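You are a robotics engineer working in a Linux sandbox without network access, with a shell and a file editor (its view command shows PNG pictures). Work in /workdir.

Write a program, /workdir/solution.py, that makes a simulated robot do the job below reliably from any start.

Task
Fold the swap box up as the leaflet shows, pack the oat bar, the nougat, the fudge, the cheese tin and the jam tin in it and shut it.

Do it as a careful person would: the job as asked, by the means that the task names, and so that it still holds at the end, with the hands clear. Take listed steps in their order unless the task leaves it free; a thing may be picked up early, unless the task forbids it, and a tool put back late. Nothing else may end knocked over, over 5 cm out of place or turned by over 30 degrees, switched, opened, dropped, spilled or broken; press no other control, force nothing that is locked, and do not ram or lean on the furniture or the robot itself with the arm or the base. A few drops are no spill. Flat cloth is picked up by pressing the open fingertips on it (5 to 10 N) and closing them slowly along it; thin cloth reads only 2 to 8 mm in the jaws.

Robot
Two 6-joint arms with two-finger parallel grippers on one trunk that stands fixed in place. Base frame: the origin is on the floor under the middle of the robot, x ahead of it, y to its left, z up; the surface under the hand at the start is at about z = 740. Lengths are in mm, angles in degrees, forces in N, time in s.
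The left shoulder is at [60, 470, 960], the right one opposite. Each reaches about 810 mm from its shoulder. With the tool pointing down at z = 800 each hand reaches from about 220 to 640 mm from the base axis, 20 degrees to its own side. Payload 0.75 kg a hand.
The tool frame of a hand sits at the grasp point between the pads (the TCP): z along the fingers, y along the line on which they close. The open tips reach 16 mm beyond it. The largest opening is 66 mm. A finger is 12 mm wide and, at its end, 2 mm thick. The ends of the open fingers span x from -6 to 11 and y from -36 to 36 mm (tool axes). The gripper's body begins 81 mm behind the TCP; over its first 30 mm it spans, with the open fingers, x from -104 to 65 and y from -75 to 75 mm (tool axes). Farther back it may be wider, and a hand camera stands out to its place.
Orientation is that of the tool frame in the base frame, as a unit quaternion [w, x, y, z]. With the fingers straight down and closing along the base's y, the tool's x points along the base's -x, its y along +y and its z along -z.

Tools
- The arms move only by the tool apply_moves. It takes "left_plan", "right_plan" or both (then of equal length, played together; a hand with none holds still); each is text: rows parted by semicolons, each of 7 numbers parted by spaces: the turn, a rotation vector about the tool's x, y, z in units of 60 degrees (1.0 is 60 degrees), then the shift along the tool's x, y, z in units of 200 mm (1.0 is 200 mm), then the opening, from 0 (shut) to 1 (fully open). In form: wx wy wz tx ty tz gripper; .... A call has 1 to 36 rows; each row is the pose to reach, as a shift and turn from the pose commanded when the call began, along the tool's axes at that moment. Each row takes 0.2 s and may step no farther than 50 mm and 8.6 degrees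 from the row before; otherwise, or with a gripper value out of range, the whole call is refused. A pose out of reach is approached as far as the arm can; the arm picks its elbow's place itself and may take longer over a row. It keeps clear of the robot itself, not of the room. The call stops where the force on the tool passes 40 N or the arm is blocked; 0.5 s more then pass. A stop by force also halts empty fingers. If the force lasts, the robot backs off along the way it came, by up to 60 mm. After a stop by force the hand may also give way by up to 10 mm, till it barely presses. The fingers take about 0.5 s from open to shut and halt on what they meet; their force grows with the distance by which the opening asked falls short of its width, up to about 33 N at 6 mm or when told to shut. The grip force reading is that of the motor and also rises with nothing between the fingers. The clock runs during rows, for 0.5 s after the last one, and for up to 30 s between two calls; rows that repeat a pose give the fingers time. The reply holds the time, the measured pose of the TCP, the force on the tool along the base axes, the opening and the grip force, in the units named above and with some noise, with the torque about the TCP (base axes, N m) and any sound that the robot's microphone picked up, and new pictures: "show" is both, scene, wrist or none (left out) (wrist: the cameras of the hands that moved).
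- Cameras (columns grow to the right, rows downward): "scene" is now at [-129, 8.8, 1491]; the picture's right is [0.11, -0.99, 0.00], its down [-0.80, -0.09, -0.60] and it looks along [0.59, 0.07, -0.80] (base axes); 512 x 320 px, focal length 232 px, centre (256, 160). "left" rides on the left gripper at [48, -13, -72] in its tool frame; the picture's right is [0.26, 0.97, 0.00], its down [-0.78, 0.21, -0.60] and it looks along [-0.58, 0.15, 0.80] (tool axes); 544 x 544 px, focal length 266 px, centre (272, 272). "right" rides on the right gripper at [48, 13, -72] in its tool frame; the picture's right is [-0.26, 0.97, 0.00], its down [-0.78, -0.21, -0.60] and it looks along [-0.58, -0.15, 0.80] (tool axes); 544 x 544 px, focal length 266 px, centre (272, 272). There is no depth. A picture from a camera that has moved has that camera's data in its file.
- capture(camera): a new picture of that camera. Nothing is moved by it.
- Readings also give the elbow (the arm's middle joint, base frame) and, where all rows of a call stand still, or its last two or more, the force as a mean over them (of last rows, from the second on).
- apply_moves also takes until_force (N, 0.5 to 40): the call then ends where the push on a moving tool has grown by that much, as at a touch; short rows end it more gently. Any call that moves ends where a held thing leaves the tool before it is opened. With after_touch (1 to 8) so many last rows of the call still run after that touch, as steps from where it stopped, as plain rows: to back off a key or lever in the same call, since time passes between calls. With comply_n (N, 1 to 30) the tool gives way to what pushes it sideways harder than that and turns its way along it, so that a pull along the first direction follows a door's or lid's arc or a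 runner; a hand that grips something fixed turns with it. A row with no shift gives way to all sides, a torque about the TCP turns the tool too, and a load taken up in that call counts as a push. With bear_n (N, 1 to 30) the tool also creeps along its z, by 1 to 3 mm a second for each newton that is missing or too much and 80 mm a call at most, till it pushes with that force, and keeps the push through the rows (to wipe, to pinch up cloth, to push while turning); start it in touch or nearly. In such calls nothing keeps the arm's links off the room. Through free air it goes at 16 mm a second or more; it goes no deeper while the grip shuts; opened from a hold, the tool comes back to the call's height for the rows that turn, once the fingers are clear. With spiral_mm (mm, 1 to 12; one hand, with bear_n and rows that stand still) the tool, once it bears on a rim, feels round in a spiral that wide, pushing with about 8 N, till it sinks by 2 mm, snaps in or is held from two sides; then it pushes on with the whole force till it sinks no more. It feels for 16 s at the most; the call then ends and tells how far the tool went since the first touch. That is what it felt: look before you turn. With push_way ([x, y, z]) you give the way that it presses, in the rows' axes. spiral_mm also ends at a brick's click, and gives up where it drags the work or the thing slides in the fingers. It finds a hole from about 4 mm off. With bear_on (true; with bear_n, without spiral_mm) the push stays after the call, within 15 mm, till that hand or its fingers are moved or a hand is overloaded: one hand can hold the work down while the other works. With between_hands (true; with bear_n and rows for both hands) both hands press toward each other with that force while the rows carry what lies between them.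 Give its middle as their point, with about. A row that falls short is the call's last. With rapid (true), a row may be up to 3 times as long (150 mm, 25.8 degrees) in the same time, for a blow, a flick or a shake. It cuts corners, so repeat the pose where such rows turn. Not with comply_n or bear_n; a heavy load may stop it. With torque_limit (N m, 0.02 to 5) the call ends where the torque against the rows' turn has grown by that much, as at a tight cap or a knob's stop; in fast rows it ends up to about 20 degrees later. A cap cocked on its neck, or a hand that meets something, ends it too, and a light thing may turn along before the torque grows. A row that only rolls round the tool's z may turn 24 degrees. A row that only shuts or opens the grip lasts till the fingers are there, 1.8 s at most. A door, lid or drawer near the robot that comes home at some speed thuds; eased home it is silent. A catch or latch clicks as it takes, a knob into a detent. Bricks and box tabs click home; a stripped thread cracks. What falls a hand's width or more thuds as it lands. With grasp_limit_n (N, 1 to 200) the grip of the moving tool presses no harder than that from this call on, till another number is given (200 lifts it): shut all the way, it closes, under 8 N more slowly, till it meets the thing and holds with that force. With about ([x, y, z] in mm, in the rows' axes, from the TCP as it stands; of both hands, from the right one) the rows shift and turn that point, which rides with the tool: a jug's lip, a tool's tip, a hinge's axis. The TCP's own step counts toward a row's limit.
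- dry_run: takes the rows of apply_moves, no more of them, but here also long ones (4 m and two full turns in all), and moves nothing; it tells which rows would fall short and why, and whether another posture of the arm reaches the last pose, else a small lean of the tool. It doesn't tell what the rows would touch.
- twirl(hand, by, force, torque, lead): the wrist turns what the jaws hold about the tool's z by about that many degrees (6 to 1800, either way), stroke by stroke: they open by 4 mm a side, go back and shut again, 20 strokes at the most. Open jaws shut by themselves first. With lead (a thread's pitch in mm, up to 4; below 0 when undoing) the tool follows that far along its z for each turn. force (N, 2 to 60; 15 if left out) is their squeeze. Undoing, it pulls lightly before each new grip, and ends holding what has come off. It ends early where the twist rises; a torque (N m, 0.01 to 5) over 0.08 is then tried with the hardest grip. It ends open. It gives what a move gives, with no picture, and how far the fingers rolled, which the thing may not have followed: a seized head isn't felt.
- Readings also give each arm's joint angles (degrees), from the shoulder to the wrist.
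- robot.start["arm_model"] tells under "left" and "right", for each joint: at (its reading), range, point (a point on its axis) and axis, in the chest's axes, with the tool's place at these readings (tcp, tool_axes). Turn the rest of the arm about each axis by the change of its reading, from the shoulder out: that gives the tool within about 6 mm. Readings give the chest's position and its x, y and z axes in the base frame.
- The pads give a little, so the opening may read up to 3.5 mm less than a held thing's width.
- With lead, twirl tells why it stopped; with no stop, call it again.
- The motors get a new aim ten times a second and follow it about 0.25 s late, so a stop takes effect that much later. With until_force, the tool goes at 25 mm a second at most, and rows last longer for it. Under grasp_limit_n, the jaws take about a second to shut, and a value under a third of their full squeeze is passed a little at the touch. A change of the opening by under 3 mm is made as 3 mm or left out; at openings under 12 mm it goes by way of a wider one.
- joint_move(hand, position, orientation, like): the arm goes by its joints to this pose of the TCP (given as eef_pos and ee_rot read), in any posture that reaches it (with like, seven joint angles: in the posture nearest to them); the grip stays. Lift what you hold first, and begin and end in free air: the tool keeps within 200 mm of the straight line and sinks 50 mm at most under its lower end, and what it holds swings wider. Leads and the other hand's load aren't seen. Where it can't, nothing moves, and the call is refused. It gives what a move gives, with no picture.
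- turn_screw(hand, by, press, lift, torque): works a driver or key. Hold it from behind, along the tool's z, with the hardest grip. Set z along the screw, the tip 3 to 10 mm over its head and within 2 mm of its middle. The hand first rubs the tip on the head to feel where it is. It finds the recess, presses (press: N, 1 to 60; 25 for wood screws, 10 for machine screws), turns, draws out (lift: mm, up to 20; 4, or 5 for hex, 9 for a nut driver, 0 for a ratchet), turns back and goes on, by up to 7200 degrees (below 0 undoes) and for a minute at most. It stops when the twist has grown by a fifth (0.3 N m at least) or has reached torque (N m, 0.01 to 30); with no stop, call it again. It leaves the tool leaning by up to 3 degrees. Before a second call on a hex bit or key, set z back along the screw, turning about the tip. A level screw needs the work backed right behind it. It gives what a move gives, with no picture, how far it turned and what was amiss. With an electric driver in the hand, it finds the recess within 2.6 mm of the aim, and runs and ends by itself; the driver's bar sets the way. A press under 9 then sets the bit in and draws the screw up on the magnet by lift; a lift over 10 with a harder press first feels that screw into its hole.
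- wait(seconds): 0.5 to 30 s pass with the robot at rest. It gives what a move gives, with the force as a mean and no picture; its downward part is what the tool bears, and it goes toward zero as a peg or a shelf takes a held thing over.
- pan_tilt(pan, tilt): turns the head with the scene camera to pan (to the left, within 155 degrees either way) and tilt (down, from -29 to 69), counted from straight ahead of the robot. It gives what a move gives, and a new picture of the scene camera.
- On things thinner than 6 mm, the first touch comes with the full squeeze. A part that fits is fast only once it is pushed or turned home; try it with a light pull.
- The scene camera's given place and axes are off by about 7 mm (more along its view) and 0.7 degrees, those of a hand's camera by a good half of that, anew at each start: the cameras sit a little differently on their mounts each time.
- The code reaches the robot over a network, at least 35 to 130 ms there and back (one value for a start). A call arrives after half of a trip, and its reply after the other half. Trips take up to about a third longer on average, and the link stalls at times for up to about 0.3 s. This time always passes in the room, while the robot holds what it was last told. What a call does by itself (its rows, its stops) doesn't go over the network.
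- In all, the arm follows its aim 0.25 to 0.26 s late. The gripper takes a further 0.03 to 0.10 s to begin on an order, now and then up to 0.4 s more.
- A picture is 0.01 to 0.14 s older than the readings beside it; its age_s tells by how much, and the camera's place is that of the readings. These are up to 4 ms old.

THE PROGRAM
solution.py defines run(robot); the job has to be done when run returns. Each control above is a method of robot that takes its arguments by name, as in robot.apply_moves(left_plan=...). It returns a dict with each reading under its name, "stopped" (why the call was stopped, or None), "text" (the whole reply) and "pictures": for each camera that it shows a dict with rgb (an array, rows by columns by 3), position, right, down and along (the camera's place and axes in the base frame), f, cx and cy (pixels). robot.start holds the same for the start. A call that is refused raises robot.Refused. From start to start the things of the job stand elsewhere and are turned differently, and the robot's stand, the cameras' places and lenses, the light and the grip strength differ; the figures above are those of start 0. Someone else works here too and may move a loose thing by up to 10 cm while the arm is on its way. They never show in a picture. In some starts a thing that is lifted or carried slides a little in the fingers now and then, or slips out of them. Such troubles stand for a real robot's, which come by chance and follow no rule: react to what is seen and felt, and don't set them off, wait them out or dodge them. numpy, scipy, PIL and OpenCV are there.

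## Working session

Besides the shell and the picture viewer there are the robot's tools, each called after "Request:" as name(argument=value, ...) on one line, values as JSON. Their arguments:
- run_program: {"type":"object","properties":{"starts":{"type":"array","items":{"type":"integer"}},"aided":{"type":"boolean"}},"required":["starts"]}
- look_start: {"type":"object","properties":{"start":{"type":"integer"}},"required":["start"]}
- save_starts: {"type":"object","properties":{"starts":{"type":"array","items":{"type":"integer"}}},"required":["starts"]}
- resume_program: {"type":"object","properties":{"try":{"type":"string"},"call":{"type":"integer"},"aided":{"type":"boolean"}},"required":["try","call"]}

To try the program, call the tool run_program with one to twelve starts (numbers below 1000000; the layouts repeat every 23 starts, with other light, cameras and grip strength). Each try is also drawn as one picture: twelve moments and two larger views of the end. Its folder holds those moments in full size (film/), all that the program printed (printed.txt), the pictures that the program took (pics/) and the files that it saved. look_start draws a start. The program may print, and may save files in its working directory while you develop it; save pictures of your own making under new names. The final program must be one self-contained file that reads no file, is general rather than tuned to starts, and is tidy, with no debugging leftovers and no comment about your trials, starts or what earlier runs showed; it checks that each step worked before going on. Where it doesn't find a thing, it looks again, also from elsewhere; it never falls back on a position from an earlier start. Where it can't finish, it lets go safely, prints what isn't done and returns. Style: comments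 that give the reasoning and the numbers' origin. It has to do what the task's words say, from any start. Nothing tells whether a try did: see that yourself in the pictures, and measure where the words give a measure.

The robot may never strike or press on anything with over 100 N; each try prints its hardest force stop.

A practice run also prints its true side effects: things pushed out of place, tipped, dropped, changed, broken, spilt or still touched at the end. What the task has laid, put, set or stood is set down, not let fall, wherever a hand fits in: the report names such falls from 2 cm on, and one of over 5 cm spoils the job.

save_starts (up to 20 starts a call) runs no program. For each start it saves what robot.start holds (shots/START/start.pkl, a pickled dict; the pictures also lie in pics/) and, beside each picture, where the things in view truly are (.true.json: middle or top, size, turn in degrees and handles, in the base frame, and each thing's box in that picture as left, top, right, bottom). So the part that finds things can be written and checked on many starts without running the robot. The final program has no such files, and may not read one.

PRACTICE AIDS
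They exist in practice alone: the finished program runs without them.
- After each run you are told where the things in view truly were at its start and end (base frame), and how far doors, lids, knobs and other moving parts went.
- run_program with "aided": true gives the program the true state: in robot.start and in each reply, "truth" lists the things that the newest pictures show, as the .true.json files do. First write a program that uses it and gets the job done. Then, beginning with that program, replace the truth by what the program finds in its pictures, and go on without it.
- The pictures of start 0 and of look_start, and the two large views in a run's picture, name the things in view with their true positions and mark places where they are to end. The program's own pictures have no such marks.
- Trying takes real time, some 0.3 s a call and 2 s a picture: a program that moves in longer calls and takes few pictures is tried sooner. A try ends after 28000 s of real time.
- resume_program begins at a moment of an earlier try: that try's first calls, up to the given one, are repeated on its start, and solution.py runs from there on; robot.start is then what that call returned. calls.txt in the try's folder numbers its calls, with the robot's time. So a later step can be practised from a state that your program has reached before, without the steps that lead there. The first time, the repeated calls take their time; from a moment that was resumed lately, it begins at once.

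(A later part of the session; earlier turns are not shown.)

Request:
run_program(starts=[2,3,4], aided=true)

```text
start 2: the program ran to its end; ended at 224 s after 152 calls; force stops 2, the hardest at 40 N; side effects: swap box is still touched; picture: runs/068_start2/film.png
truly, at the start (base frame, mm): swap box middle [411.0, 85.0, 741.0], turned -2.0 degrees; oat bar middle [289.0, -210.0, 749.0], turned -102.0 degrees; swap box inside top [411.0, 87.0, 743.0], turned -2.0 degrees; nougat middle [416.0, -238.0, 749.0], turned -116.0 degrees; fudge middle [505.0, -202.0, 748.0], turned -102.0 degrees; cheese tin middle [319.0, -335.0, 749.0], turned -100.0 degrees; jam tin middle [585.0, -281.0, 749.0], turned -76.0 degrees; swap box left side middle [285.0, 90.0, 741.0], turned to 0.0 degrees (shut 90.0, open 0.0); swap box front wall middle [407.0, -31.0, 741.0], turned to -0.0 degrees (shut 90.0, open 0.0); swap box left front ear middle [281.0, -28.0, 741.0], turned to -0.0 degrees (shut 90.0, open 0.0); swap box wall top middle [406.0, -59.0, 741.0], turned to -0.0 degrees (shut 90.0, open 0.0); swap box inner wall middle [405.0, -86.0, 741.0], turned to 0.0 degrees (shut 90.0, open 0.0); swap box left back ear middle [289.0, 205.0, 741.0], turned to 0.0 degrees (shut 90.0, open 0.0); swap box back wall middle [415.0, 201.0, 741.0], turned to -0.0 degrees (shut 90.0, open 0.0); swap box right side middle [537.0, 81.0, 741.0], turned to 0.0 degrees (shut 90.0, open 0.0); swap box right front ear middle [533.0, -37.0, 741.0], turned to -0.0 degrees (shut 90.0, open 0.0)
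truly, at the end (base frame, mm): swap box middle [422.0, 156.0, 741.0], turned -8.0 degrees; oat bar middle [289.0, -210.0, 749.0], turned -102.0 degrees; swap box inside top [422.0, 158.0, 743.0], turned -8.0 degrees; nougat middle [416.0, -238.0, 749.0], turned -116.0 degrees; fudge middle [505.0, -202.0, 748.0], turned -102.0 degrees; cheese tin middle [319.0, -335.0, 749.0], turned -100.0 degrees; swap box inner wall middle [398.0, -14.0, 742.0], turned to -0.2 degrees (shut 90.0, open 0.0); swap box wall top middle [402.0, 13.0, 742.0], turned to -0.4 degrees (shut 90.0, open 0.0); swap box front wall middle [405.0, 41.0, 742.0], turned to 0.5 degrees (shut 90.0, open 0.0); swap box left side middle [297.0, 174.0, 742.0], turned to 0.4 degrees (shut 90.0, open 0.0); swap box right side middle [547.0, 138.0, 742.0], turned to 0.2 degrees (shut 90.0, open 0.0); swap box back wall middle [438.0, 271.0, 741.0], turned to 0.1 degrees (shut 90.0, open 0.0); swap box left front ear middle [281.0, 57.0, 742.0], turned to 0.2 degrees (shut 90.0, open 0.0); swap box right front ear middle [530.0, 22.0, 742.0], turned to 0.5 degrees (shut 90.0, open 0.0); swap box left back ear middle [313.0, 288.0, 742.0], turned to 0.4 degrees (shut 90.0, open 0.0); swap box right back ear middle [563.0, 253.0, 742.0], turned to 0.7 degrees (shut 90.0, open 0.0)
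truly, parts that move: swap box left side turns from 90 (shut) to 0 (open) degrees: 0 at the start, 0 to 12.3 on the way, 0.4 at the end; swap box front wall turns from 90 (shut) to 0 (open) degrees: -0 at the start, -0 to 10.8 on the way, 0.5 at the end; swap box left front ear turns from 90 (shut) to 0 (open) degrees: -0 at the start, -0 to 0.2 on the way, 0.2 at the end; swap box wall top turns from 90 (shut) to 0 (open) degrees: -0 at the start, -0.4 to 10.1 on the way, -0.4 at the end; swap box inner wall turns from 90 (shut) to 0 (open) degrees: 0 at the start, -0.2 to 9.2 on the way, -0.2 at the end; swap box left back ear turns from 90 (shut) to 0 (open) degrees: 0 at the start, 0 to 0.4 on the way, 0.4 at the end; swap box back wall turns from 90 (shut) to 0 (open) degrees: -0 at the start, -0 to 0.1 on the way, 0.1 at the end; swap box right side turns from 90 (shut) to 0 (open) degrees: 0 at the start, -0.1 to 4.3 on the way, 0.2 at the end

start 3: the program ran to its end; ended at 222 s after 144 calls; force stops 1, the hardest at 40 N; side effects: swap box is still touched; picture: runs/068_start3/film.png
truly, at the start (base frame, mm): swap box middle [367.0, 98.0, 741.0], turned 4.0 degrees; oat bar middle [361.0, -179.0, 749.0], turned -107.0 degrees; swap box inside top [367.0, 100.0, 743.0], turned 4.0 degrees; nougat middle [462.0, -176.0, 749.0], turned -98.0 degrees; fudge middle [536.0, -118.0, 748.0], turned -63.0 degrees; cheese tin middle [328.0, -335.0, 749.0], turned -85.0 degrees; jam tin middle [451.0, -337.0, 749.0], turned -95.0 degrees; swap box front wall middle [375.0, -18.0, 741.0], turned to -0.0 degrees (shut 90.0, open 0.0); swap box wall top middle [377.0, -46.0, 741.0], turned to -0.0 degrees (shut 90.0, open 0.0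); swap box left side middle [241.0, 89.0, 741.0], turned to 0.0 degrees (shut 90.0, open 0.0); swap box inner wall middle [379.0, -73.0, 741.0], turned to 0.0 degrees (shut 90.0, open 0.0); swap box left front ear middle [250.0, -28.0, 741.0], turned to -0.0 degrees (shut 90.0, open 0.0); swap box right side middle [493.0, 107.0, 741.0], turned to 0.0 degrees (shut 90.0, open 0.0); swap box right front ear middle [501.0, -10.0, 741.0], turned to -0.0 degrees (shut 90.0, open 0.0); swap box back wall middle [359.0, 214.0, 741.0], turned to -0.0 degrees (shut 90.0, open 0.0); swap box left back ear middle [233.0, 205.0, 741.0], turned to 0.0 degrees (shut 90.0, open 0.0)
truly, at the end (base frame, mm): swap box middle [338.0, 149.0, 741.0], turned -12.0 degrees; oat bar middle [361.0, -179.0, 749.0], turned -107.0 degrees; swap box inside top [338.0, 151.0, 743.0], turned -12.0 degrees; nougat middle [462.0, -176.0, 749.0], turned -98.0 degrees; fudge middle [536.0, -118.0, 748.0], turned -63.0 degrees; cheese tin middle [328.0, -335.0, 749.0], turned -85.0 degrees; jam tin middle [451.0, -337.0, 749.0], turned -95.0 degrees; swap box inner wall middle [304.0, -19.0, 742.0], turned to 0.1 degrees (shut 90.0, open 0.0); swap box wall top middle [309.0, 8.0, 742.0], turned to -0.1 degrees (shut 90.0, open 0.0); swap box front wall middle [315.0, 35.0, 742.0], turned to 0.0 degrees (shut 90.0, open 0.0); swap box right side middle [462.0, 124.0, 742.0], turned to 0.4 degrees (shut 90.0, open 0.0); swap box back wall middle [361.0, 263.0, 741.0], turned to 0.0 degrees (shut 90.0, open 0.0); swap box right front ear middle [438.0, 9.0, 742.0], turned to 0.2 degrees (shut 90.0, open 0.0); swap box left side middle [214.0, 174.0, 742.0], turned to 0.4 degrees (shut 90.0, open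 0.0); swap box right back ear middle [484.0, 237.0, 742.0], turned to 0.4 degrees (shut 90.0, open 0.0); swap box left back ear middle [238.0, 288.0, 742.0], turned to 0.3 degrees (shut 90.0, open 0.0)
truly, parts that move: swap box front wall turns from 90 (shut) to 0 (open) degrees: -0 at the start, -0 to 0.3 on the way, 0 at the end; swap box wall top turns from 90 (shut) to 0 (open) degrees: -0 at the start, -0.1 to -0 on the way, -0.1 at the end; swap box left side turns from 90 (shut) to 0 (open) degrees: 0 at the start, 0 to 13.7 on the way, 0.4 at the end; swap box inner wall turns from 90 (shut) to 0 (open) degrees: 0 at the start, 0 to 0.1 on the way, 0.1 at the end; swap box left front ear turns from 90 (shut) to 0 (open) degrees: -0 at the start, -0 to 0.2 on the way, 0.1 at the end; swap box right side turns from 90 (shut) to 0 (open) degrees: 0 at the start, 0 to 0.5 on the way, 0.4 at the end; swap box right front ear turns from 90 (shut) to 0 (open) degrees: -0 at the start, -0 to 0.3 on the way, 0.2 at the end; swap box back wall turns from 90 (shut) to 0 (open) degrees: -0 at the start, -0.1 to 0.1 on the way, 0 at the end

start 4: the program ran to its end; ended at 271 s after 179 calls; force stops 3, the hardest at 40 N; side effects: swap box is still touched; picture: runs/068_start4/film.png
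truly, at the start (base frame, mm): swap box middle [432.0, 105.0, 741.0], turned 14.0 degrees; oat bar middle [253.0, -235.0, 749.0], turned -55.0 degrees; swap box inside top [432.0, 107.0, 743.0], turned 14.0 degrees; nougat middle [372.0, -191.0, 749.0], turned -74.0 degrees; fudge middle [449.0, -206.0, 748.0], turned -70.0 degrees; cheese tin middle [276.0, -332.0, 749.0], turned -109.0 degrees; jam tin middle [510.0, -330.0, 749.0], turned -74.0 degrees; swap box left side middle [310.0, 75.0, 741.0], turned to 0.0 degrees (shut 90.0, open 0.0); swap box left front ear middle [339.0, -39.0, 741.0], turned to -0.0 degrees (shut 90.0, open 0.0); swap box front wall middle [461.0, -7.0, 741.0], turned to -0.0 degrees (shut 90.0, open 0.0); swap box wall top middle [467.0, -34.0, 741.0], turned to -0.0 degrees (shut 90.0, open 0.0); swap box left back ear middle [282.0, 187.0, 741.0], turned to 0.0 degrees (shut 90.0, open 0.0); swap box inner wall middle [474.0, -61.0, 741.0], turned to 0.0 degrees (shut 90.0, open 0.0); swap box back wall middle [404.0, 218.0, 741.0], turned to -0.0 degrees (shut 90.0, open 0.0); swap box right side middle [554.0, 136.0, 741.0], turned to 0.0 degrees (shut 90.0, open 0.0); swap box right front ear middle [583.0, 22.0, 741.0], turned to -0.0 degrees (shut 90.0, open 0.0)
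truly, at the end (base frame, mm): swap box middle [413.0, 161.0, 741.0], turned -1.0 degrees; oat bar middle [253.0, -235.0, 749.0], turned -55.0 degrees; swap box inside top [413.0, 163.0, 743.0], turned -1.0 degrees; nougat middle [372.0, -191.0, 749.0], turned -74.0 degrees; fudge middle [449.0, -206.0, 748.0], turned -70.0 degrees; cheese tin middle [276.0, -332.0, 749.0], turned -109.0 degrees; jam tin middle [510.0, -330.0, 749.0], turned -74.0 degrees; swap box inner wall middle [409.0, -10.0, 742.0], turned to 0.3 degrees (shut 90.0, open 0.0); swap box wall top middle [410.0, 17.0, 742.0], turned to 0.2 degrees (shut 90.0, open 0.0); swap box front wall middle [410.0, 45.0, 742.0], turned to 0.2 degrees (shut 90.0, open 0.0); swap box left side middle [287.0, 164.0, 742.0], turned to 0.5 degrees (shut 90.0, open 0.0); swap box back wall middle [415.0, 278.0, 741.0], turned to 0.1 degrees (shut 90.0, open 0.0); swap box right side middle [539.0, 159.0, 743.0], turned to 3.9 degrees (shut 90.0, open 0.0); swap box left front ear middle [284.0, 47.0, 742.0], turned to 0.3 degrees (shut 90.0, open 0.0); swap box right front ear middle [536.0, 41.0, 743.0], turned to 0.2 degrees (shut 90.0, open 0.0); swap box left back ear middle [289.0, 280.0, 742.0], turned to 0.4 degrees (shut 90.0, open 0.0)
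truly, parts that move: swap box left side turns from 90 (shut) to 0 (open) degrees: 0 at the start, 0 to 13.2 on the way, 0.5 at the end; swap box left front ear turns from 90 (shut) to 0 (open) degrees: -0 at the start, -0 to 0.3 on the way, 0.3 at the end; swap box front wall turns from 90 (shut) to 0 (open) degrees: -0 at the start, -0 to 12.1 on the way, 0.2 at the end; swap box wall top turns from 90 (shut) to 0 (open) degrees: -0 at the start, -0 to 14.5 on the way, 0.2 at the end; swap box left back ear turns from 90 (shut) to 0 (open) degrees: 0 at the start, 0 to 0.5 on the way, 0.4 at the end; swap box inner wall turns from 90 (shut) to 0 (open) degrees: 0 at the start, 0 to 13.6 on the way, 0.3 at the end; swap box back wall turns from 90 (shut) to 0 (open) degrees: -0 at the start, -0.1 to 0.1 on the way, 0.1 at the end; swap box right side turns from 90 (shut) to 0 (open) degrees: 0 at the start, 0 to 17.8 on the way, 3.9 at the end
```

```bash
cd /workdir; for d in runs/068*; do echo $d; grep -vE "shifted|turned" $d/log.txt | sed 's/  */ /g' | cut -c1-170; done
```

```text
runs/068_start2
Ls N8 z2.0 [46.6 -0. 3.1] [46.2 -0. 3. ] F[13. -5. 3.] [26.8 -2.5 20.7] F[-1. 1. -6.] want22 got 0 moved[-2. -3.3] yaw-4
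Ls N12 z2.2 [47.1 0. 1.9] [46.8 0.1 1.8] F[18. -2. 4.] [45. -1.2 12.1] F[ 11. 4. -10.] want12 got 12 moved[-2.4 -3.8] yaw-4
 ! 43 stopped in row 2 (right hand): the force on the tool passed its limit at 40 N (the readings are from after the stop); the commanded pose is now the me
FAIL stopped
Ls N16 z1.9 [49.5 0. 2.9] [47. -2.6 2.7] F[10. 6. -3.] [ 17.4 -11.6 22.8] F[ 1. 1. -6.] want25 got 0 moved[-3.9 -5.1] yaw-6
Rs N8 z4.1 [52. 0. 6.9] [49. 6.5 6.5] F[-9. -6. 8.] [33.2 23.4 17.2] F[13. 4. -6.] want16 got 0 moved[7. 2.4] yaw-8
Rs N12 z4.1 [50.9 0. 6.3] [45.3 9.3 7.4] F[-1. -5. 8.] [22.7 28.9 16.8] F[13. 5. -6.] want15 got 0 moved[ 2.3 -3.6] yaw-8
 ! 93 stopped in row 3 (right hand): the force on the tool passed its limit at 40 N (the readings are from after the stop); the commanded pose is now the me
FAIL stopped
Rs N16 z4.3 [57.9 0. 9.1] [52.2 11.4 6.8] F[-1. -7. 12.] [22.1 41.6 14.5] F[14. 6. -6.] want12 got 0 moved[12.8 -2. ] yaw-8
iw N5 z1.9 [101.9 -0. 1.9] [101.6 -0.1 1.9] F[18. -7. 4.] [96.8 -0.1 31.2] F[ 6. -1. -6.] want17 got 16 moved[-7.3 8.7] yaw-8
iw N8 z1.8 [109.2 -0. 1.8] [109.3 0.3 2. ] F[-3. 5. -1.] [104.4 -0.3 31.9] F[ 7. 0. -6.] want17 got 17 moved[0.5 0.9] yaw-8
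iw N12 z2.1 [109.5 -0. 1.9] [109.8 0. 2.2] F[-1. 6. -5.] [102.9 -0.5 36.9] F[ 8. 3. -4.] want20 got 20 moved[0.9 0.5] yaw-8
runs/068_start3
WARN LIMIT 34 right [ 51.7 67.4 43. 33.6 43.6 -103.1]
WARN LIMIT 35 right [ 51.7 68.3 43.9 33.2 43.8 -103.1]
WARN LIMIT 40 right [ 53.8 69.1 44.6 33. 44.2 -103.1]
Ls N8 z3.3 [42.2 0. 6. ] [41.3 -1.4 4.8] F[12. -4. 3.] [19.4 -5. 23.9] F[-3. 2. -5.] want25 got 0 moved[-4.9 -4.3] yaw1
WARN LIMIT 46 right [ 51.1 69.5 41.5 32.2 45.4 -102. ]
 ! 47 right hand out of reach, approached as far as the arm can: row 1 (row 1: joint 2 at its end (1 is at the shoulder); short by 9.0 mm and 1.0 degrees)
FAIL stopped
WARN LIMIT 48 right [ 51.1 68.4 44.3 33.8 42.8 -105.5]
WARN LIMIT 53 right [ 54.4 69.2 45.1 33.7 43.4 -105.5]
Ls N12 z3.4 [56. -0. 3.4] [55.8 -0.1 3.6] F[11. 2. -3.] [54. -1.8 15.2] F[ 10. 2. -11.] want14 got 14 moved[10.1 8.3] yaw0
 ! 60 stopped in row 3 (right hand): the force on the tool passed its limit at 40 N (the readings are from after the stop); the commanded pose is now the me
FAIL stopped
WARN LIMIT 72 right [ 56.2 67. 49. 34.5 42.5 -104.7]
Ls N16 z3.1 [51.6 0. 3.9] [48.4 -3.4 3.7] F[13. 4. -5.] [41.3 -7.9 15.4] F[15. -0. -9.] want15 got 14 moved[-1.4 -0.8] yaw-4
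WARN LIMIT 78 right [ 51.8 68.2 44.3 32.8 44. -102.6]
 ! 79 right hand out of reach, approached as far as the arm can: row 1 (row 1: joint 2 at its end (1 is at the shoulder); short by 4.0 mm and 0.0 degrees)
FAIL stopped
WARN LIMIT 80 right [ 51.8 67.6 46. 34.6 42. -105.6]
WARN LIMIT 81 right [ 51.8 67. 45.4 34.9 41.9 -105.6]
WARN LIMIT 84 right [ 50.8 68.4 41.7 35.5 45.2 -107.5]
WARN LIMIT 85 right [ 48.5 70.1 38.2 35.4 47.9 -108.9]
WARN LIMIT 86 right [ 47.8 68.4 39.6 36.4 47.9 -110. ]
FAIL hands
FAIL hands
FAIL hands
iw N5 z0.9 [108.6 0. 4.2] [111. -7.4 5.2] F[-11. 4. -5.] [105.6 -7.3 37.3] F[-2. 1. -6.] want21 got 0 moved[ 1.6 -27.1] yaw-11
iw N8 z1.0 [112.4 0. 4.4] [118. -9.9 7.9] F[-10. 2. -6.] [115.6 -7.7 39.8] F[-1. 0. -6.] want23 got 0 moved[0.2 0.2] yaw-12
iw N12 z1.0 [107.5 -0. 5.6] [107.3 -14.8 7.8] F[-8. 2. -5.] [ 99.6 -13.1 40.9] F[-1. -0. -5.] want23 got 0 moved[1.7 0.8] yaw-12
runs/068_start4
WARN LIMIT 36 right [ 51.3 67.6 39.3 33. 45.3 -101.9]
WARN LIMIT 37 right [ 51.3 68.4 40.1 32.6 45.5 -101.9]
WARN LIMIT 38 right [ 51.3 69. 39.8 32.8 45.1 -102.2]
WARN LIMIT 39 right [ 51.3 69.9 40.7 32.4 45.4 -102.2]
WARN LIMIT 44 right [ 53.5 70.7 41.4 32.3 45.8 -102.2]
Ls N8 z2.1 [40.7 0. 4.1] [40.5 0.4 3.5] F[16. -6. 4.] [18.5 -5.8 22.1] F[-1. 1. -4.] want24 got 0 moved[-2.5 -2.3] yaw1
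WARN LIMIT 50 right [ 51.1 70.1 40.4 32.3 45.8 -102.2]
 ! 51 right hand out of reach, approached as far as the arm can: row 2 (row 2: joint 2 at its end (1 is at the shoulder); short by 7.0 mm and 1.0 degrees)
FAIL stopped
WARN LIMIT 52 right [ 51.3 69.1 42.7 33. 43.5 -104.6]
WARN LIMIT 57 right [ 54.5 69.8 43.5 32.9 44.1 -104.6]
Ls N12 z2.1 [52.8 0. 2.9] [52.4 0.1 2.7] F[17. -5. 6.] [51.6 -0.4 13.7] F[ 15. -1. -11.] want14 got 13 moved[9.8 7.6] yaw1
 ! 70 stopped in row 3 (right hand): the force on the tool passed its limit at 40 N (the readings are from after the stop); the commanded pose is now the me
FAIL stopped
Rs N8 z10.2 [53.7 0. 12.5] [53.7 0.1 10.7] F[ 1. -4. 2.] [51.3 -0.2 24.7] F[19. 5. -7.] want17 got 18 moved[0. 0.] yaw-2
 ! 103 stopped in row 3 (right hand): the force on the tool passed its limit at 40 N (the readings are from after the stop); the commanded pose is now the me
FAIL stopped
Rs N12 z10.1 [57. -0. 13.6] [57.2 0.1 10.1] F[-1. -6. 5.] [55. -0.1 22.7] F[19. 3. -9.] want15 got 18 moved[ 3.9 -4.5] yaw-2
 ! 121 stopped in row 2 (right hand): the force on the tool passed its limit at 40 N (the readings are from after the stop); the commanded pose is now the me
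FAIL stopped
Rs N16 z10.0 [56.4 -0. 16. ] [56.8 -0.1 10.1] F[ 2. -8. 5.] [54.8 -0.1 22.2] F[22. -1. -8.] want14 got 18 moved[ 3.6 -0.5] yaw-1
iw N5 z2.0 [102.2 -0. 2.8] [102.4 0.3 2.6] F[-7. 8. -4.] [91.6 -3.8 38.8] F[-1. 0. -5.] want21 got 0 moved[-5.9 13.9] yaw-1
iw N8 z2.2 [108.1 0. 2. ] [108.4 -0. 2.2] F[-3. 9. -6.] [101.1 -0.1 37.9] F[ 6. 3. -5.] want21 got 20 moved[0.2 0.4] yaw-1
iw N12 z2.2 [108.1 -0. 2. ] [108.3 0.4 2.1] F[ 1. 9. -3.] [98.6 0. 39.7] F[11. 1. -3.] want22 got 22 moved[0.2 0.2] yaw-1
```

```bash
cd /workdir; ls; wc -l *.py
```

```text
__pycache__
arm.py
chain.py
cn.py
ctl.py
fake.py
fit.py
full.py
geo.py
hist.py
job.py
lib.py
lidchain.py
lidh.py
model.py
mont.py
old
opt.py
pics
resume.txt
runs
shots
solution.py
start0
vis.py
  118 arm.py
   27 chain.py
    5 cn.py
  112 ctl.py
   57 fake.py
   27 fit.py
   38 full.py
   16 geo.py
   10 hist.py
  307 job.py
  120 lib.py
   19 lidchain.py
   11 lidh.py
   32 model.py
   14 mont.py
   28 opt.py
   17 solution.py
   24 vis.py
  982 total
```

```bash
cd /workdir; cat arm.py; cat lib.py
```

```text
from lib import *
import copy,geo,re
Z=np.array([0,0,1.])
LAG_UP=np.array([-.13,.25,-.04,-.23,-.24,-.23]); LAG_DN=np.array([.12,1.68,.92,.23,.27,.25])
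KP=np.array([60,400,400,90,150,60.])
class Fail(Exception): pass
def log(*a):
    if __import__('os').getcwd()=='/tmp/fk': return print(*a)
    with open('log.txt','a') as f: print(*a,file=f)
def lag(q,d,press=0):
    re=np.sin(np.radians(q[1]+OFF))*1.02; rw=np.sin(np.radians(q[1]+q[2]))
    up=LAG_UP.copy(); dn=LAG_DN.copy(); up[1]=.2+.1*re; dn[1]=.07+1.35*re+1.13*rw; dn[2]=.07+.9*rw
    dn[1:3]=up[1:3]+(dn-up)[1:3]*np.clip(1-press/22,0,1)
    return (up+dn)/2+(up-dn)/2*d
def near(h,p,R,q0):
    best=None
    for f in (False,True):
        q=ik(h,p,R,f)
        if q is None: raise Fail(f'unreachable {h} {p}')
        q[[3,5]]+=360*np.round((q0[[3,5]]-q[[3,5]])/360)
        if best is None or np.abs(q-q0).sum()<np.abs(best-q0).sum(): best=q
    return best
def at(tip,R,w=0,f=0): return np.array(tip,float)-R@np.array([0,f*w/2,16.]),R,w
def between(a,b,step,turn):
    rv=Rot.from_matrix(a[1].T@b[1]).as_rotvec()
    n=max(1,int(np.ceil(max(np.linalg.norm(b[0]-a[0])/step,np.degrees(np.linalg.norm(rv))/turn))))
    return [(a[0]+(b[0]-a[0])*k/n,a[1]@Rot.from_rotvec(rv*k/n).as_matrix(),a[2]+(b[2]-a[2])*k/n if n>1 and b[2]>0 else b[2]) for k in range(1,n+1)]
STAY=(None,None,None)
class Arm:
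    def __init__(s,bot,h): s.b=bot; s.h=h; s.limit=200; s.reset(); s.way=np.zeros(6)
    def reset(s): s.want=s.cmd=(s.p,s.R,min(66,s.w)); s.load=np.zeros(3)
    p=property(lambda s:np.array(s.b.last[s.h+'_eef_pos'],float))
    R=property(lambda s:q2R(s.b.last[s.h+'_ee_rot']))
    F=property(lambda s:np.array(s.b.last[s.h+'_force'],float))
    w=property(lambda s:s.b.last[s.h+'_grip_width'])
    def tip(s,f=0): return s.p+s.R@[0,f*s.w/2,16]
    @property
    def q(s):
        j=s.b.last[s.h+'_joint angles']; k=-SIDE[s.h]
        return near(s.h,s.p,s.R,np.array([k*j[0],j[1],j[3],k*j[4],j[5],k*j[6]]))
    def go(s,*poses,step=30,turn=7,load=None,limit=None,**kw):
        path=[s.want]
        for pose in poses or [STAY]:
            path+=between(path[-1],[o if n is None else n for o,n in zip(path[-1],pose)],step,turn)
        load=s.load if load is None else np.array(load,float)+np.zeros(3)
        ramp=3 if np.abs(load-s.load).max()>3 else 1
        path=path[1:]+[path[-1]]*(ramp+1-len(path))
        if s.gap(path)<min(0,s.gap([s.want])-2): raise Fail('hands')
        q0=near(s.h,*s.want[:2],s.q); cmds=[s.cmd]; lim=None; way=s.way
        for i,(p,R,w) in enumerate(path):
            q=near(s.h,p,R,q0); way=np.clip(way+(q-q0)/.15,-1,1); q0=q
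            F=s.load+(load-s.load)*min(1,(i+1)/ramp)
            aim=lambda F:q-lag(q,way,-F[2])+np.degrees(fk(s.h,q,True)[:3].T@F/KP)
            qc=aim(F); pc,Rc=fk(s.h,qc); dz=0
            if 'bear_n' in kw: dz=pc[2]-fk(s.h,aim(np.r_[F[:2],s.load[2]]))[0][2]
            if qc[1]>67 or qc[2]<13 or abs(qc[5])>170 or abs(qc[3])>170 or qc[4]>121: lim=qc
            cmds+=between(cmds[-1],(pc-Z*dz,Rc,w),48,8.4)
        if lim is not None: log('WARN LIMIT',s.b.n,s.h,lim)
        s.want=path[-1]; s.load=load; s.way=way
        if limit: kw['grasp_limit_n']=s.limit=limit
        i=1
        while i<len(cmds):
            p0,R0,_=s.cmd; part=cmds[i:i+36]; s.cmd=part[-1]
            if 'bear_n' in kw: kw['push_way']=list(R0.T@-Z)
            kw[s.h+'_plan']=';'.join(' '.join('%.5f'%v for v in [*np.degrees(Rot.from_matrix(R0.T@R).as_rotvec())/60,*R0.T@(p-p0)/200,np.clip(w/66,0,1)]) for p,R,w in part)
            k=s.b.call('apply_moves',**kw) or len(part); s.cmd=part[k-1]; i+=k
        if 'bear_n' in kw: s.cmd=(s.cmd[0]+Z*dz,*s.cmd[1:]); s.sync()
        s.b.save()
    other=property(lambda s:s.b.R if s is s.b.L else s.b.L)
    def gap(s,path):
        o=s.other; O=geo.spheres(o.h,o.p,o.R,o.w/66)
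        return min(geo.gap(geo.spheres(s.h,p,R,w/66),O) for p,R,w in path)
    def sync(s):
        d=Z*(s.p[2]-s.want[0][2]); s.want=(s.want[0]+d,*s.want[1:]); s.cmd=(s.cmd[0]+d,*s.cmd[1:])
    def bear(s,n,*poses,side=0,settle=6,**kw):
        s.go(*poses,*[STAY]*settle,load=np.array(side)-Z*n,bear_n=n,**kw)
    def land(s,n=4):
        for i in range(5):
            z=s.p[2]; s.bear(n,settle=9 if i==0 else 4)
            if abs(s.p[2]-z)<.3: return
    def drive(s,*poses,tol=4,most=25,**kw):
        """go, then lean on what resists till the tool is there"""
        s.go(*poses,**kw)
        for i in range(3):
            e=s.want[0]-s.p
            if np.linalg.norm(e)<tol: break
            J=fk(s.h,s.q,True)[:3]; F=s.load+.7*np.linalg.solve(J/KP@J.T,e/1000)
            s.go(load=F*min(1,most/np.linalg.norm(F)))
    def by(s,d,**kw): s.go((s.want[0]+d,None,None),**kw)
    def jump(s,p,R,w=None):
        q1=ik(s.h,p,R); q0=near(s.h,*s.want[:2],s.q)
        if q1 is None: raise Fail('unreachable')
        n=int(np.abs(q1-q0).max()/15)+1; low=min(p[2],s.want[0][2]); way=[fk(s.h,q0+(q1-q0)*k/n) for k in range(1,n+1)]
        s.go(*[(np.r_[a[:2],max(a[2],low)],b,w) for a,b in way],step=45,turn=8,load=0)
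        s.cmd=(s.cmd[0]+s.p-s.want[0],*s.cmd[1:])
class Bot:
    def __init__(s,robot):
        s.n=0; s.r=robot; s.last=robot.start; s.L=Arm(s,'left'); s.R=Arm(s,'right'); s.hist={}; s.mem={}
        if robot.start['t']>0:
            rs=open('/workdir/resume.txt').read().split(); st=pickle.load(open(rs[0]+'/state.pkl','rb'))
            k=min(st,key=lambda k:abs(st[k]['t']-robot.start['t'])); s.n=k
            for a in (s.L,s.R): a.want,a.cmd,a.way,a.load=st[k][a.h]
            s.hist={i:v for i,v in st.items() if i<=k}; s.mem=copy.deepcopy(st[k]['mem'])
            if rs[1:]: s.mem['done']=float(rs[1])
    def call(s,name,**kw):
        s.last=getattr(s.r,name)(**kw); s.n+=1
        if extra(s.last): log('  !',s.n,extra(s.last)[:150])
        m=re.search(r'row (\d+):.*?short by ([\d.]+) mm and ([\d.]+) deg',s.last['text'])
        if m and not s.last['stopped'] and float(m[2])<3 and float(m[3])<7: return int(m[1])
        if s.last['stopped'] or 'out of reach' in s.last['text']:
            s.L.reset(); s.R.reset(); s.save(); raise Fail('stopped')
    def save(s):
        s.hist[s.n]=copy.deepcopy({'t':s.last['t'],'mem':s.mem,'read':{k:v for k,v in s.last.items() if k not in('pictures','text')},**{a.h:(a.want,a.cmd,a.way,a.load) for a in(s.L,s.R)}})
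        pickle.dump(s.hist,open('state.pkl','wb'))
    def snap(s,*cams):
        for c in cams: r=s.r.capture(camera=c)
        if 'truth' in r: s.last['truth']=r['truth']
        return r
import numpy as np, cv2, pickle
from scipy.spatial.transform import Rotation as Rot
np.set_printoptions(precision=1,suppress=True,linewidth=200)
def q2R(q): return Rot.from_quat([q[1],q[2],q[3],q[0]]).as_matrix()
def R2q(R):
    q=Rot.from_matrix(R).as_quat(); return [q[3],q[0],q[1],q[2]]
def unit(v): v=np.array(v,float); return v/np.linalg.norm(v)
def rot(ax,deg): return Rot.from_rotvec(unit(ax)*np.radians(deg)).as_matrix()
def frame(z,y):
    z=unit(z); y=np.array(y,float); y=unit(y-z*(y@z)); return np.c_[np.cross(y,z),y,z]
DOWN=frame([0,0,-1],[0,1,0])
class Bot:
    def __init__(s,robot):
        s.r=robot; s.last=robot.start
        s.cmd={h:[s.pos(h),s.R(h)] for h in('left','right')}
        s.grip={h:min(1,s.last[h+'_grip_width']/66) for h in('left','right')}
    def pos(s,h): return np.array(s.last[h+'_eef_pos'],float)
    def R(s,h): return q2R(s.last[h+'_ee_rot'])
    def F(s,h): return np.array(s.last[h+'_force'],float)
    def rows(s,h,path):
        p0,R0=s.cmd[h]; out=[]
        for p,R,g in path:
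            w=np.degrees(Rot.from_matrix(R0.T@R).as_rotvec())/60; t=R0.T@(p-p0)/200
            out.append(' '.join('%.5f'%v for v in [*w,*t,g]))
        return ';'.join(out)
    def interp(s,h,wps,step=40,ang=8,n=None):
        p0,R0=s.cmd[h]; g0=s.grip[h]; path=[]
        for p,R,g in wps:
            p=p0 if p is None else np.array(p,float); R=R0 if R is None else R; g=g0 if g is None else g
            rv=Rot.from_matrix(R0.T@R).as_rotvec()
            k=n or max(1,int(np.ceil(max(np.linalg.norm(p-p0)/step,np.degrees(np.linalg.norm(rv))/ang))))
            for i in range(1,k+1): path.append((p0+(p-p0)*i/k,R0@Rot.from_rotvec(rv*i/k).as_matrix(),g))
            p0,R0,g0=p,R,g
        return path
    def play(s,paths,show=None,**kw):
        n=max(len(p) for p in paths.values())
        paths={h:p+[p[-1]]*(n-len(p)) for h,p in paths.items()}
        for a in range(0,n,36):
            args={h+'_plan':s.rows(h,p[a:a+36]) for h,p in paths.items()}
            if show and a+36>=n: args['show']=show
            s.last=s.r.apply_moves(**args,**kw)
            for h,p in paths.items():
                e=p[a:a+36][-1]; s.cmd[h]=[e[0],e[1]]; s.grip[h]=e[2]
            if s.last['stopped']:
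                print('STOPPED',s.last['stopped'])
                for h in paths: s.cmd[h]=[s.pos(h),s.R(h)]
                break
        return s.last
    def go(s,h,p=None,R=None,g=None,step=40,ang=8,**kw):
        return s.play({h:s.interp(h,[(p,R,g)],step,ang)},**kw)
    def rep(s,h,tag=''):
        print(tag,h,'t',s.last['t'],'pos',s.pos(h),'err',s.pos(h)-s.cmd[h][0],'rerr',np.degrees(Rot.from_matrix(s.R(h)@s.cmd[h][1].T).as_rotvec()),'F',s.F(h),'w',s.last[h+'_grip_width'],s.last[h+'_grip_force'],'J',s.last[h+'_joint angles'])
def camR(h,look,up):
    """tool orientation so the hand camera looks along `look` with picture-up toward `up`"""
    sg=1 if h=='left' else -1
    C=np.c_[[0.26*sg,0.97,0],[-0.78,0.21*sg,-0.6],[-0.58,0.15*sg,0.8]]
    U,_,V=np.linalg.svd(C); C=U@V
    a=unit(look); d=-np.array(up,float); d=unit(d-a*(a@d))
    return np.c_[np.cross(d,a),d,a]@C.T
def campos(h): return np.array([48,-13 if h=='left' else 13,-72.])
SIDE={'left':1,'right':-1}
L1,L2,L3,OFF=305.94,300.,200.,11.31
def ik(h,p,R,flip=False):
    """joint angles (deg): yaw(left +), shoulder, elbow, roll, pitch, twist; None if out of reach"""
    w=np.array(p)-R[:,2]*L3-[60,470*SIDE[h],960]
    r=np.hypot(w[0],w[1]); az=np.arctan2(w[1],w[0]); d=np.hypot(r,w[2])
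    if d>L1+L2-.5 or d<60: return None
    a=np.arccos((L1**2+d*d-L2**2)/(2*L1*d)); up=np.arctan2(w[2],r)+a
    j2=90-np.degrees(up)-OFF
    el=np.degrees(np.arctan2(w[2]-L1*np.sin(up),r-L1*np.cos(up))); j4=90-j2-el
    B=rot([0,0,1],np.degrees(az))@rot([0,1,0],-el)
    M=B.T@R@np.array([[0,0,-1],[0,1,0],[1,0,0]])@rot([1,0,0],0)
    M=B.T@np.c_[R[:,2],R[:,1],-R[:,0]]
    j5,j6,j7=Rot.from_matrix(M).as_euler('XYX',degrees=True)
    if flip: j5,j6,j7=(j5+360)%360-180,-j6,(j7+360)%360-180
    return np.array([np.degrees(az),j2,j4,j5,j6,j7])
def margin(h,p,R):
    j=ik(h,p,R)
    if j is None: return -99
    return min(65-j[1],j[2]-14,120-j[4],170-abs(j[5]))

def extra(r):
    return ' | '.join(l for l in r['text'].split('\n') if not l.startswith(('t:','left_','right_','chest','head','left joints','right joints','stops so')))
SH={'left side':'Ls','right side':'Rs','left front ear':'Lfe','right front ear':'Rfe','left back ear':'Lbe','right back ear':'Rbe','front wall':'fw','wall top':'wt','inner wall':'iw','back wall':'bw','lid':'lid','lid flap':'flap','left lid wing':'Lw','right lid wing':'Rw'}
def tr(r):
    o=[]
    for t in r.get('truth') or []:
        n=t['name']
        if n=='swap box': o.insert(0,f"box{[int(v) for v in t['centre']]}y{t['yaw']:.0f}t{t['tilt']:.0f}")
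        elif n[9:] in SH and 'now' in t and abs(t["now"])>.7: o.append(f"{SH[n[9:]]}={t[chr(110)+chr(111)+chr(119)]:.0f}")
    return ' '.join(o)
def tipto(tip,R,g=0,f=0):
    """TCP for a fingertip at tip: f=+-1 picks a finger of the open hand"""
    return np.array(tip,float)-R@np.array([0,f*33*g,16.])
def fk(h,q,jac=False):
    S=np.array([60,470*SIDE[h],960.]); B0=rot([0,0,1],q[0]); a=np.radians(q[1]+OFF)
    E=S+B0@np.array([np.sin(a),0,np.cos(a)])*L1
    B=B0@rot([0,1,0],q[1]+q[2]-90); Wp=E+B[:,0]*L2
    B5=B@rot([1,0,0],q[3]); M=B5@rot([0,1,0],q[4])@rot([1,0,0],q[5])
    R=np.c_[-M[:,2],M[:,1],M[:,0]]; p=Wp+R[:,2]*L3
    if not jac: return p,R
    ax=[np.array([0,0,1.]),B0[:,1],B0[:,1],B[:,0],B5[:,1],R[:,2]]; pt=[S,S,E,Wp,Wp,Wp]
    return np.array([np.r_[np.cross(x,p-o)/1000,x] for x,o in zip(ax,pt)]).T
def boxpose(r):
    """origin and yaw matrix from the truth (dev only)"""
    T={t['name']:t for t in r['truth']}; t=T['swap box']
    c=np.array(t['centre'][:2]); yaw=t['yaw']
    P={'left side':(-101.5,0),'right side':(101.5,0),'front wall':(0,-91.5),'back wall':(0,91.5)}
    A=[(0,0)];Bq=[c]
    for k,v in P.items():
        if 'swap box '+k in T: A.append(v); Bq.append(T['swap box '+k]['pivot'][:2])
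    if len(A)>2:
        A=np.array(A,float);Bq=np.array(Bq,float); a=A-A.mean(0); q=Bq-Bq.mean(0)
        y2=np.degrees(np.arctan2((a[:,0]*q[:,1]-a[:,1]*q[:,0]).sum(),(a*q).sum())); yaw=np.clip(y2,yaw-.5,yaw+.5)
        c=Bq.mean(0)-rot([0,0,1],yaw)[:2,:2]@A.mean(0)
    return np.r_[c,740.],rot([0,0,1],yaw)
def hinge(r,k):
    for t in r.get('truth') or []:
        if SH.get(t['name'][9:])==k: return t['now']
    return np.nan
```

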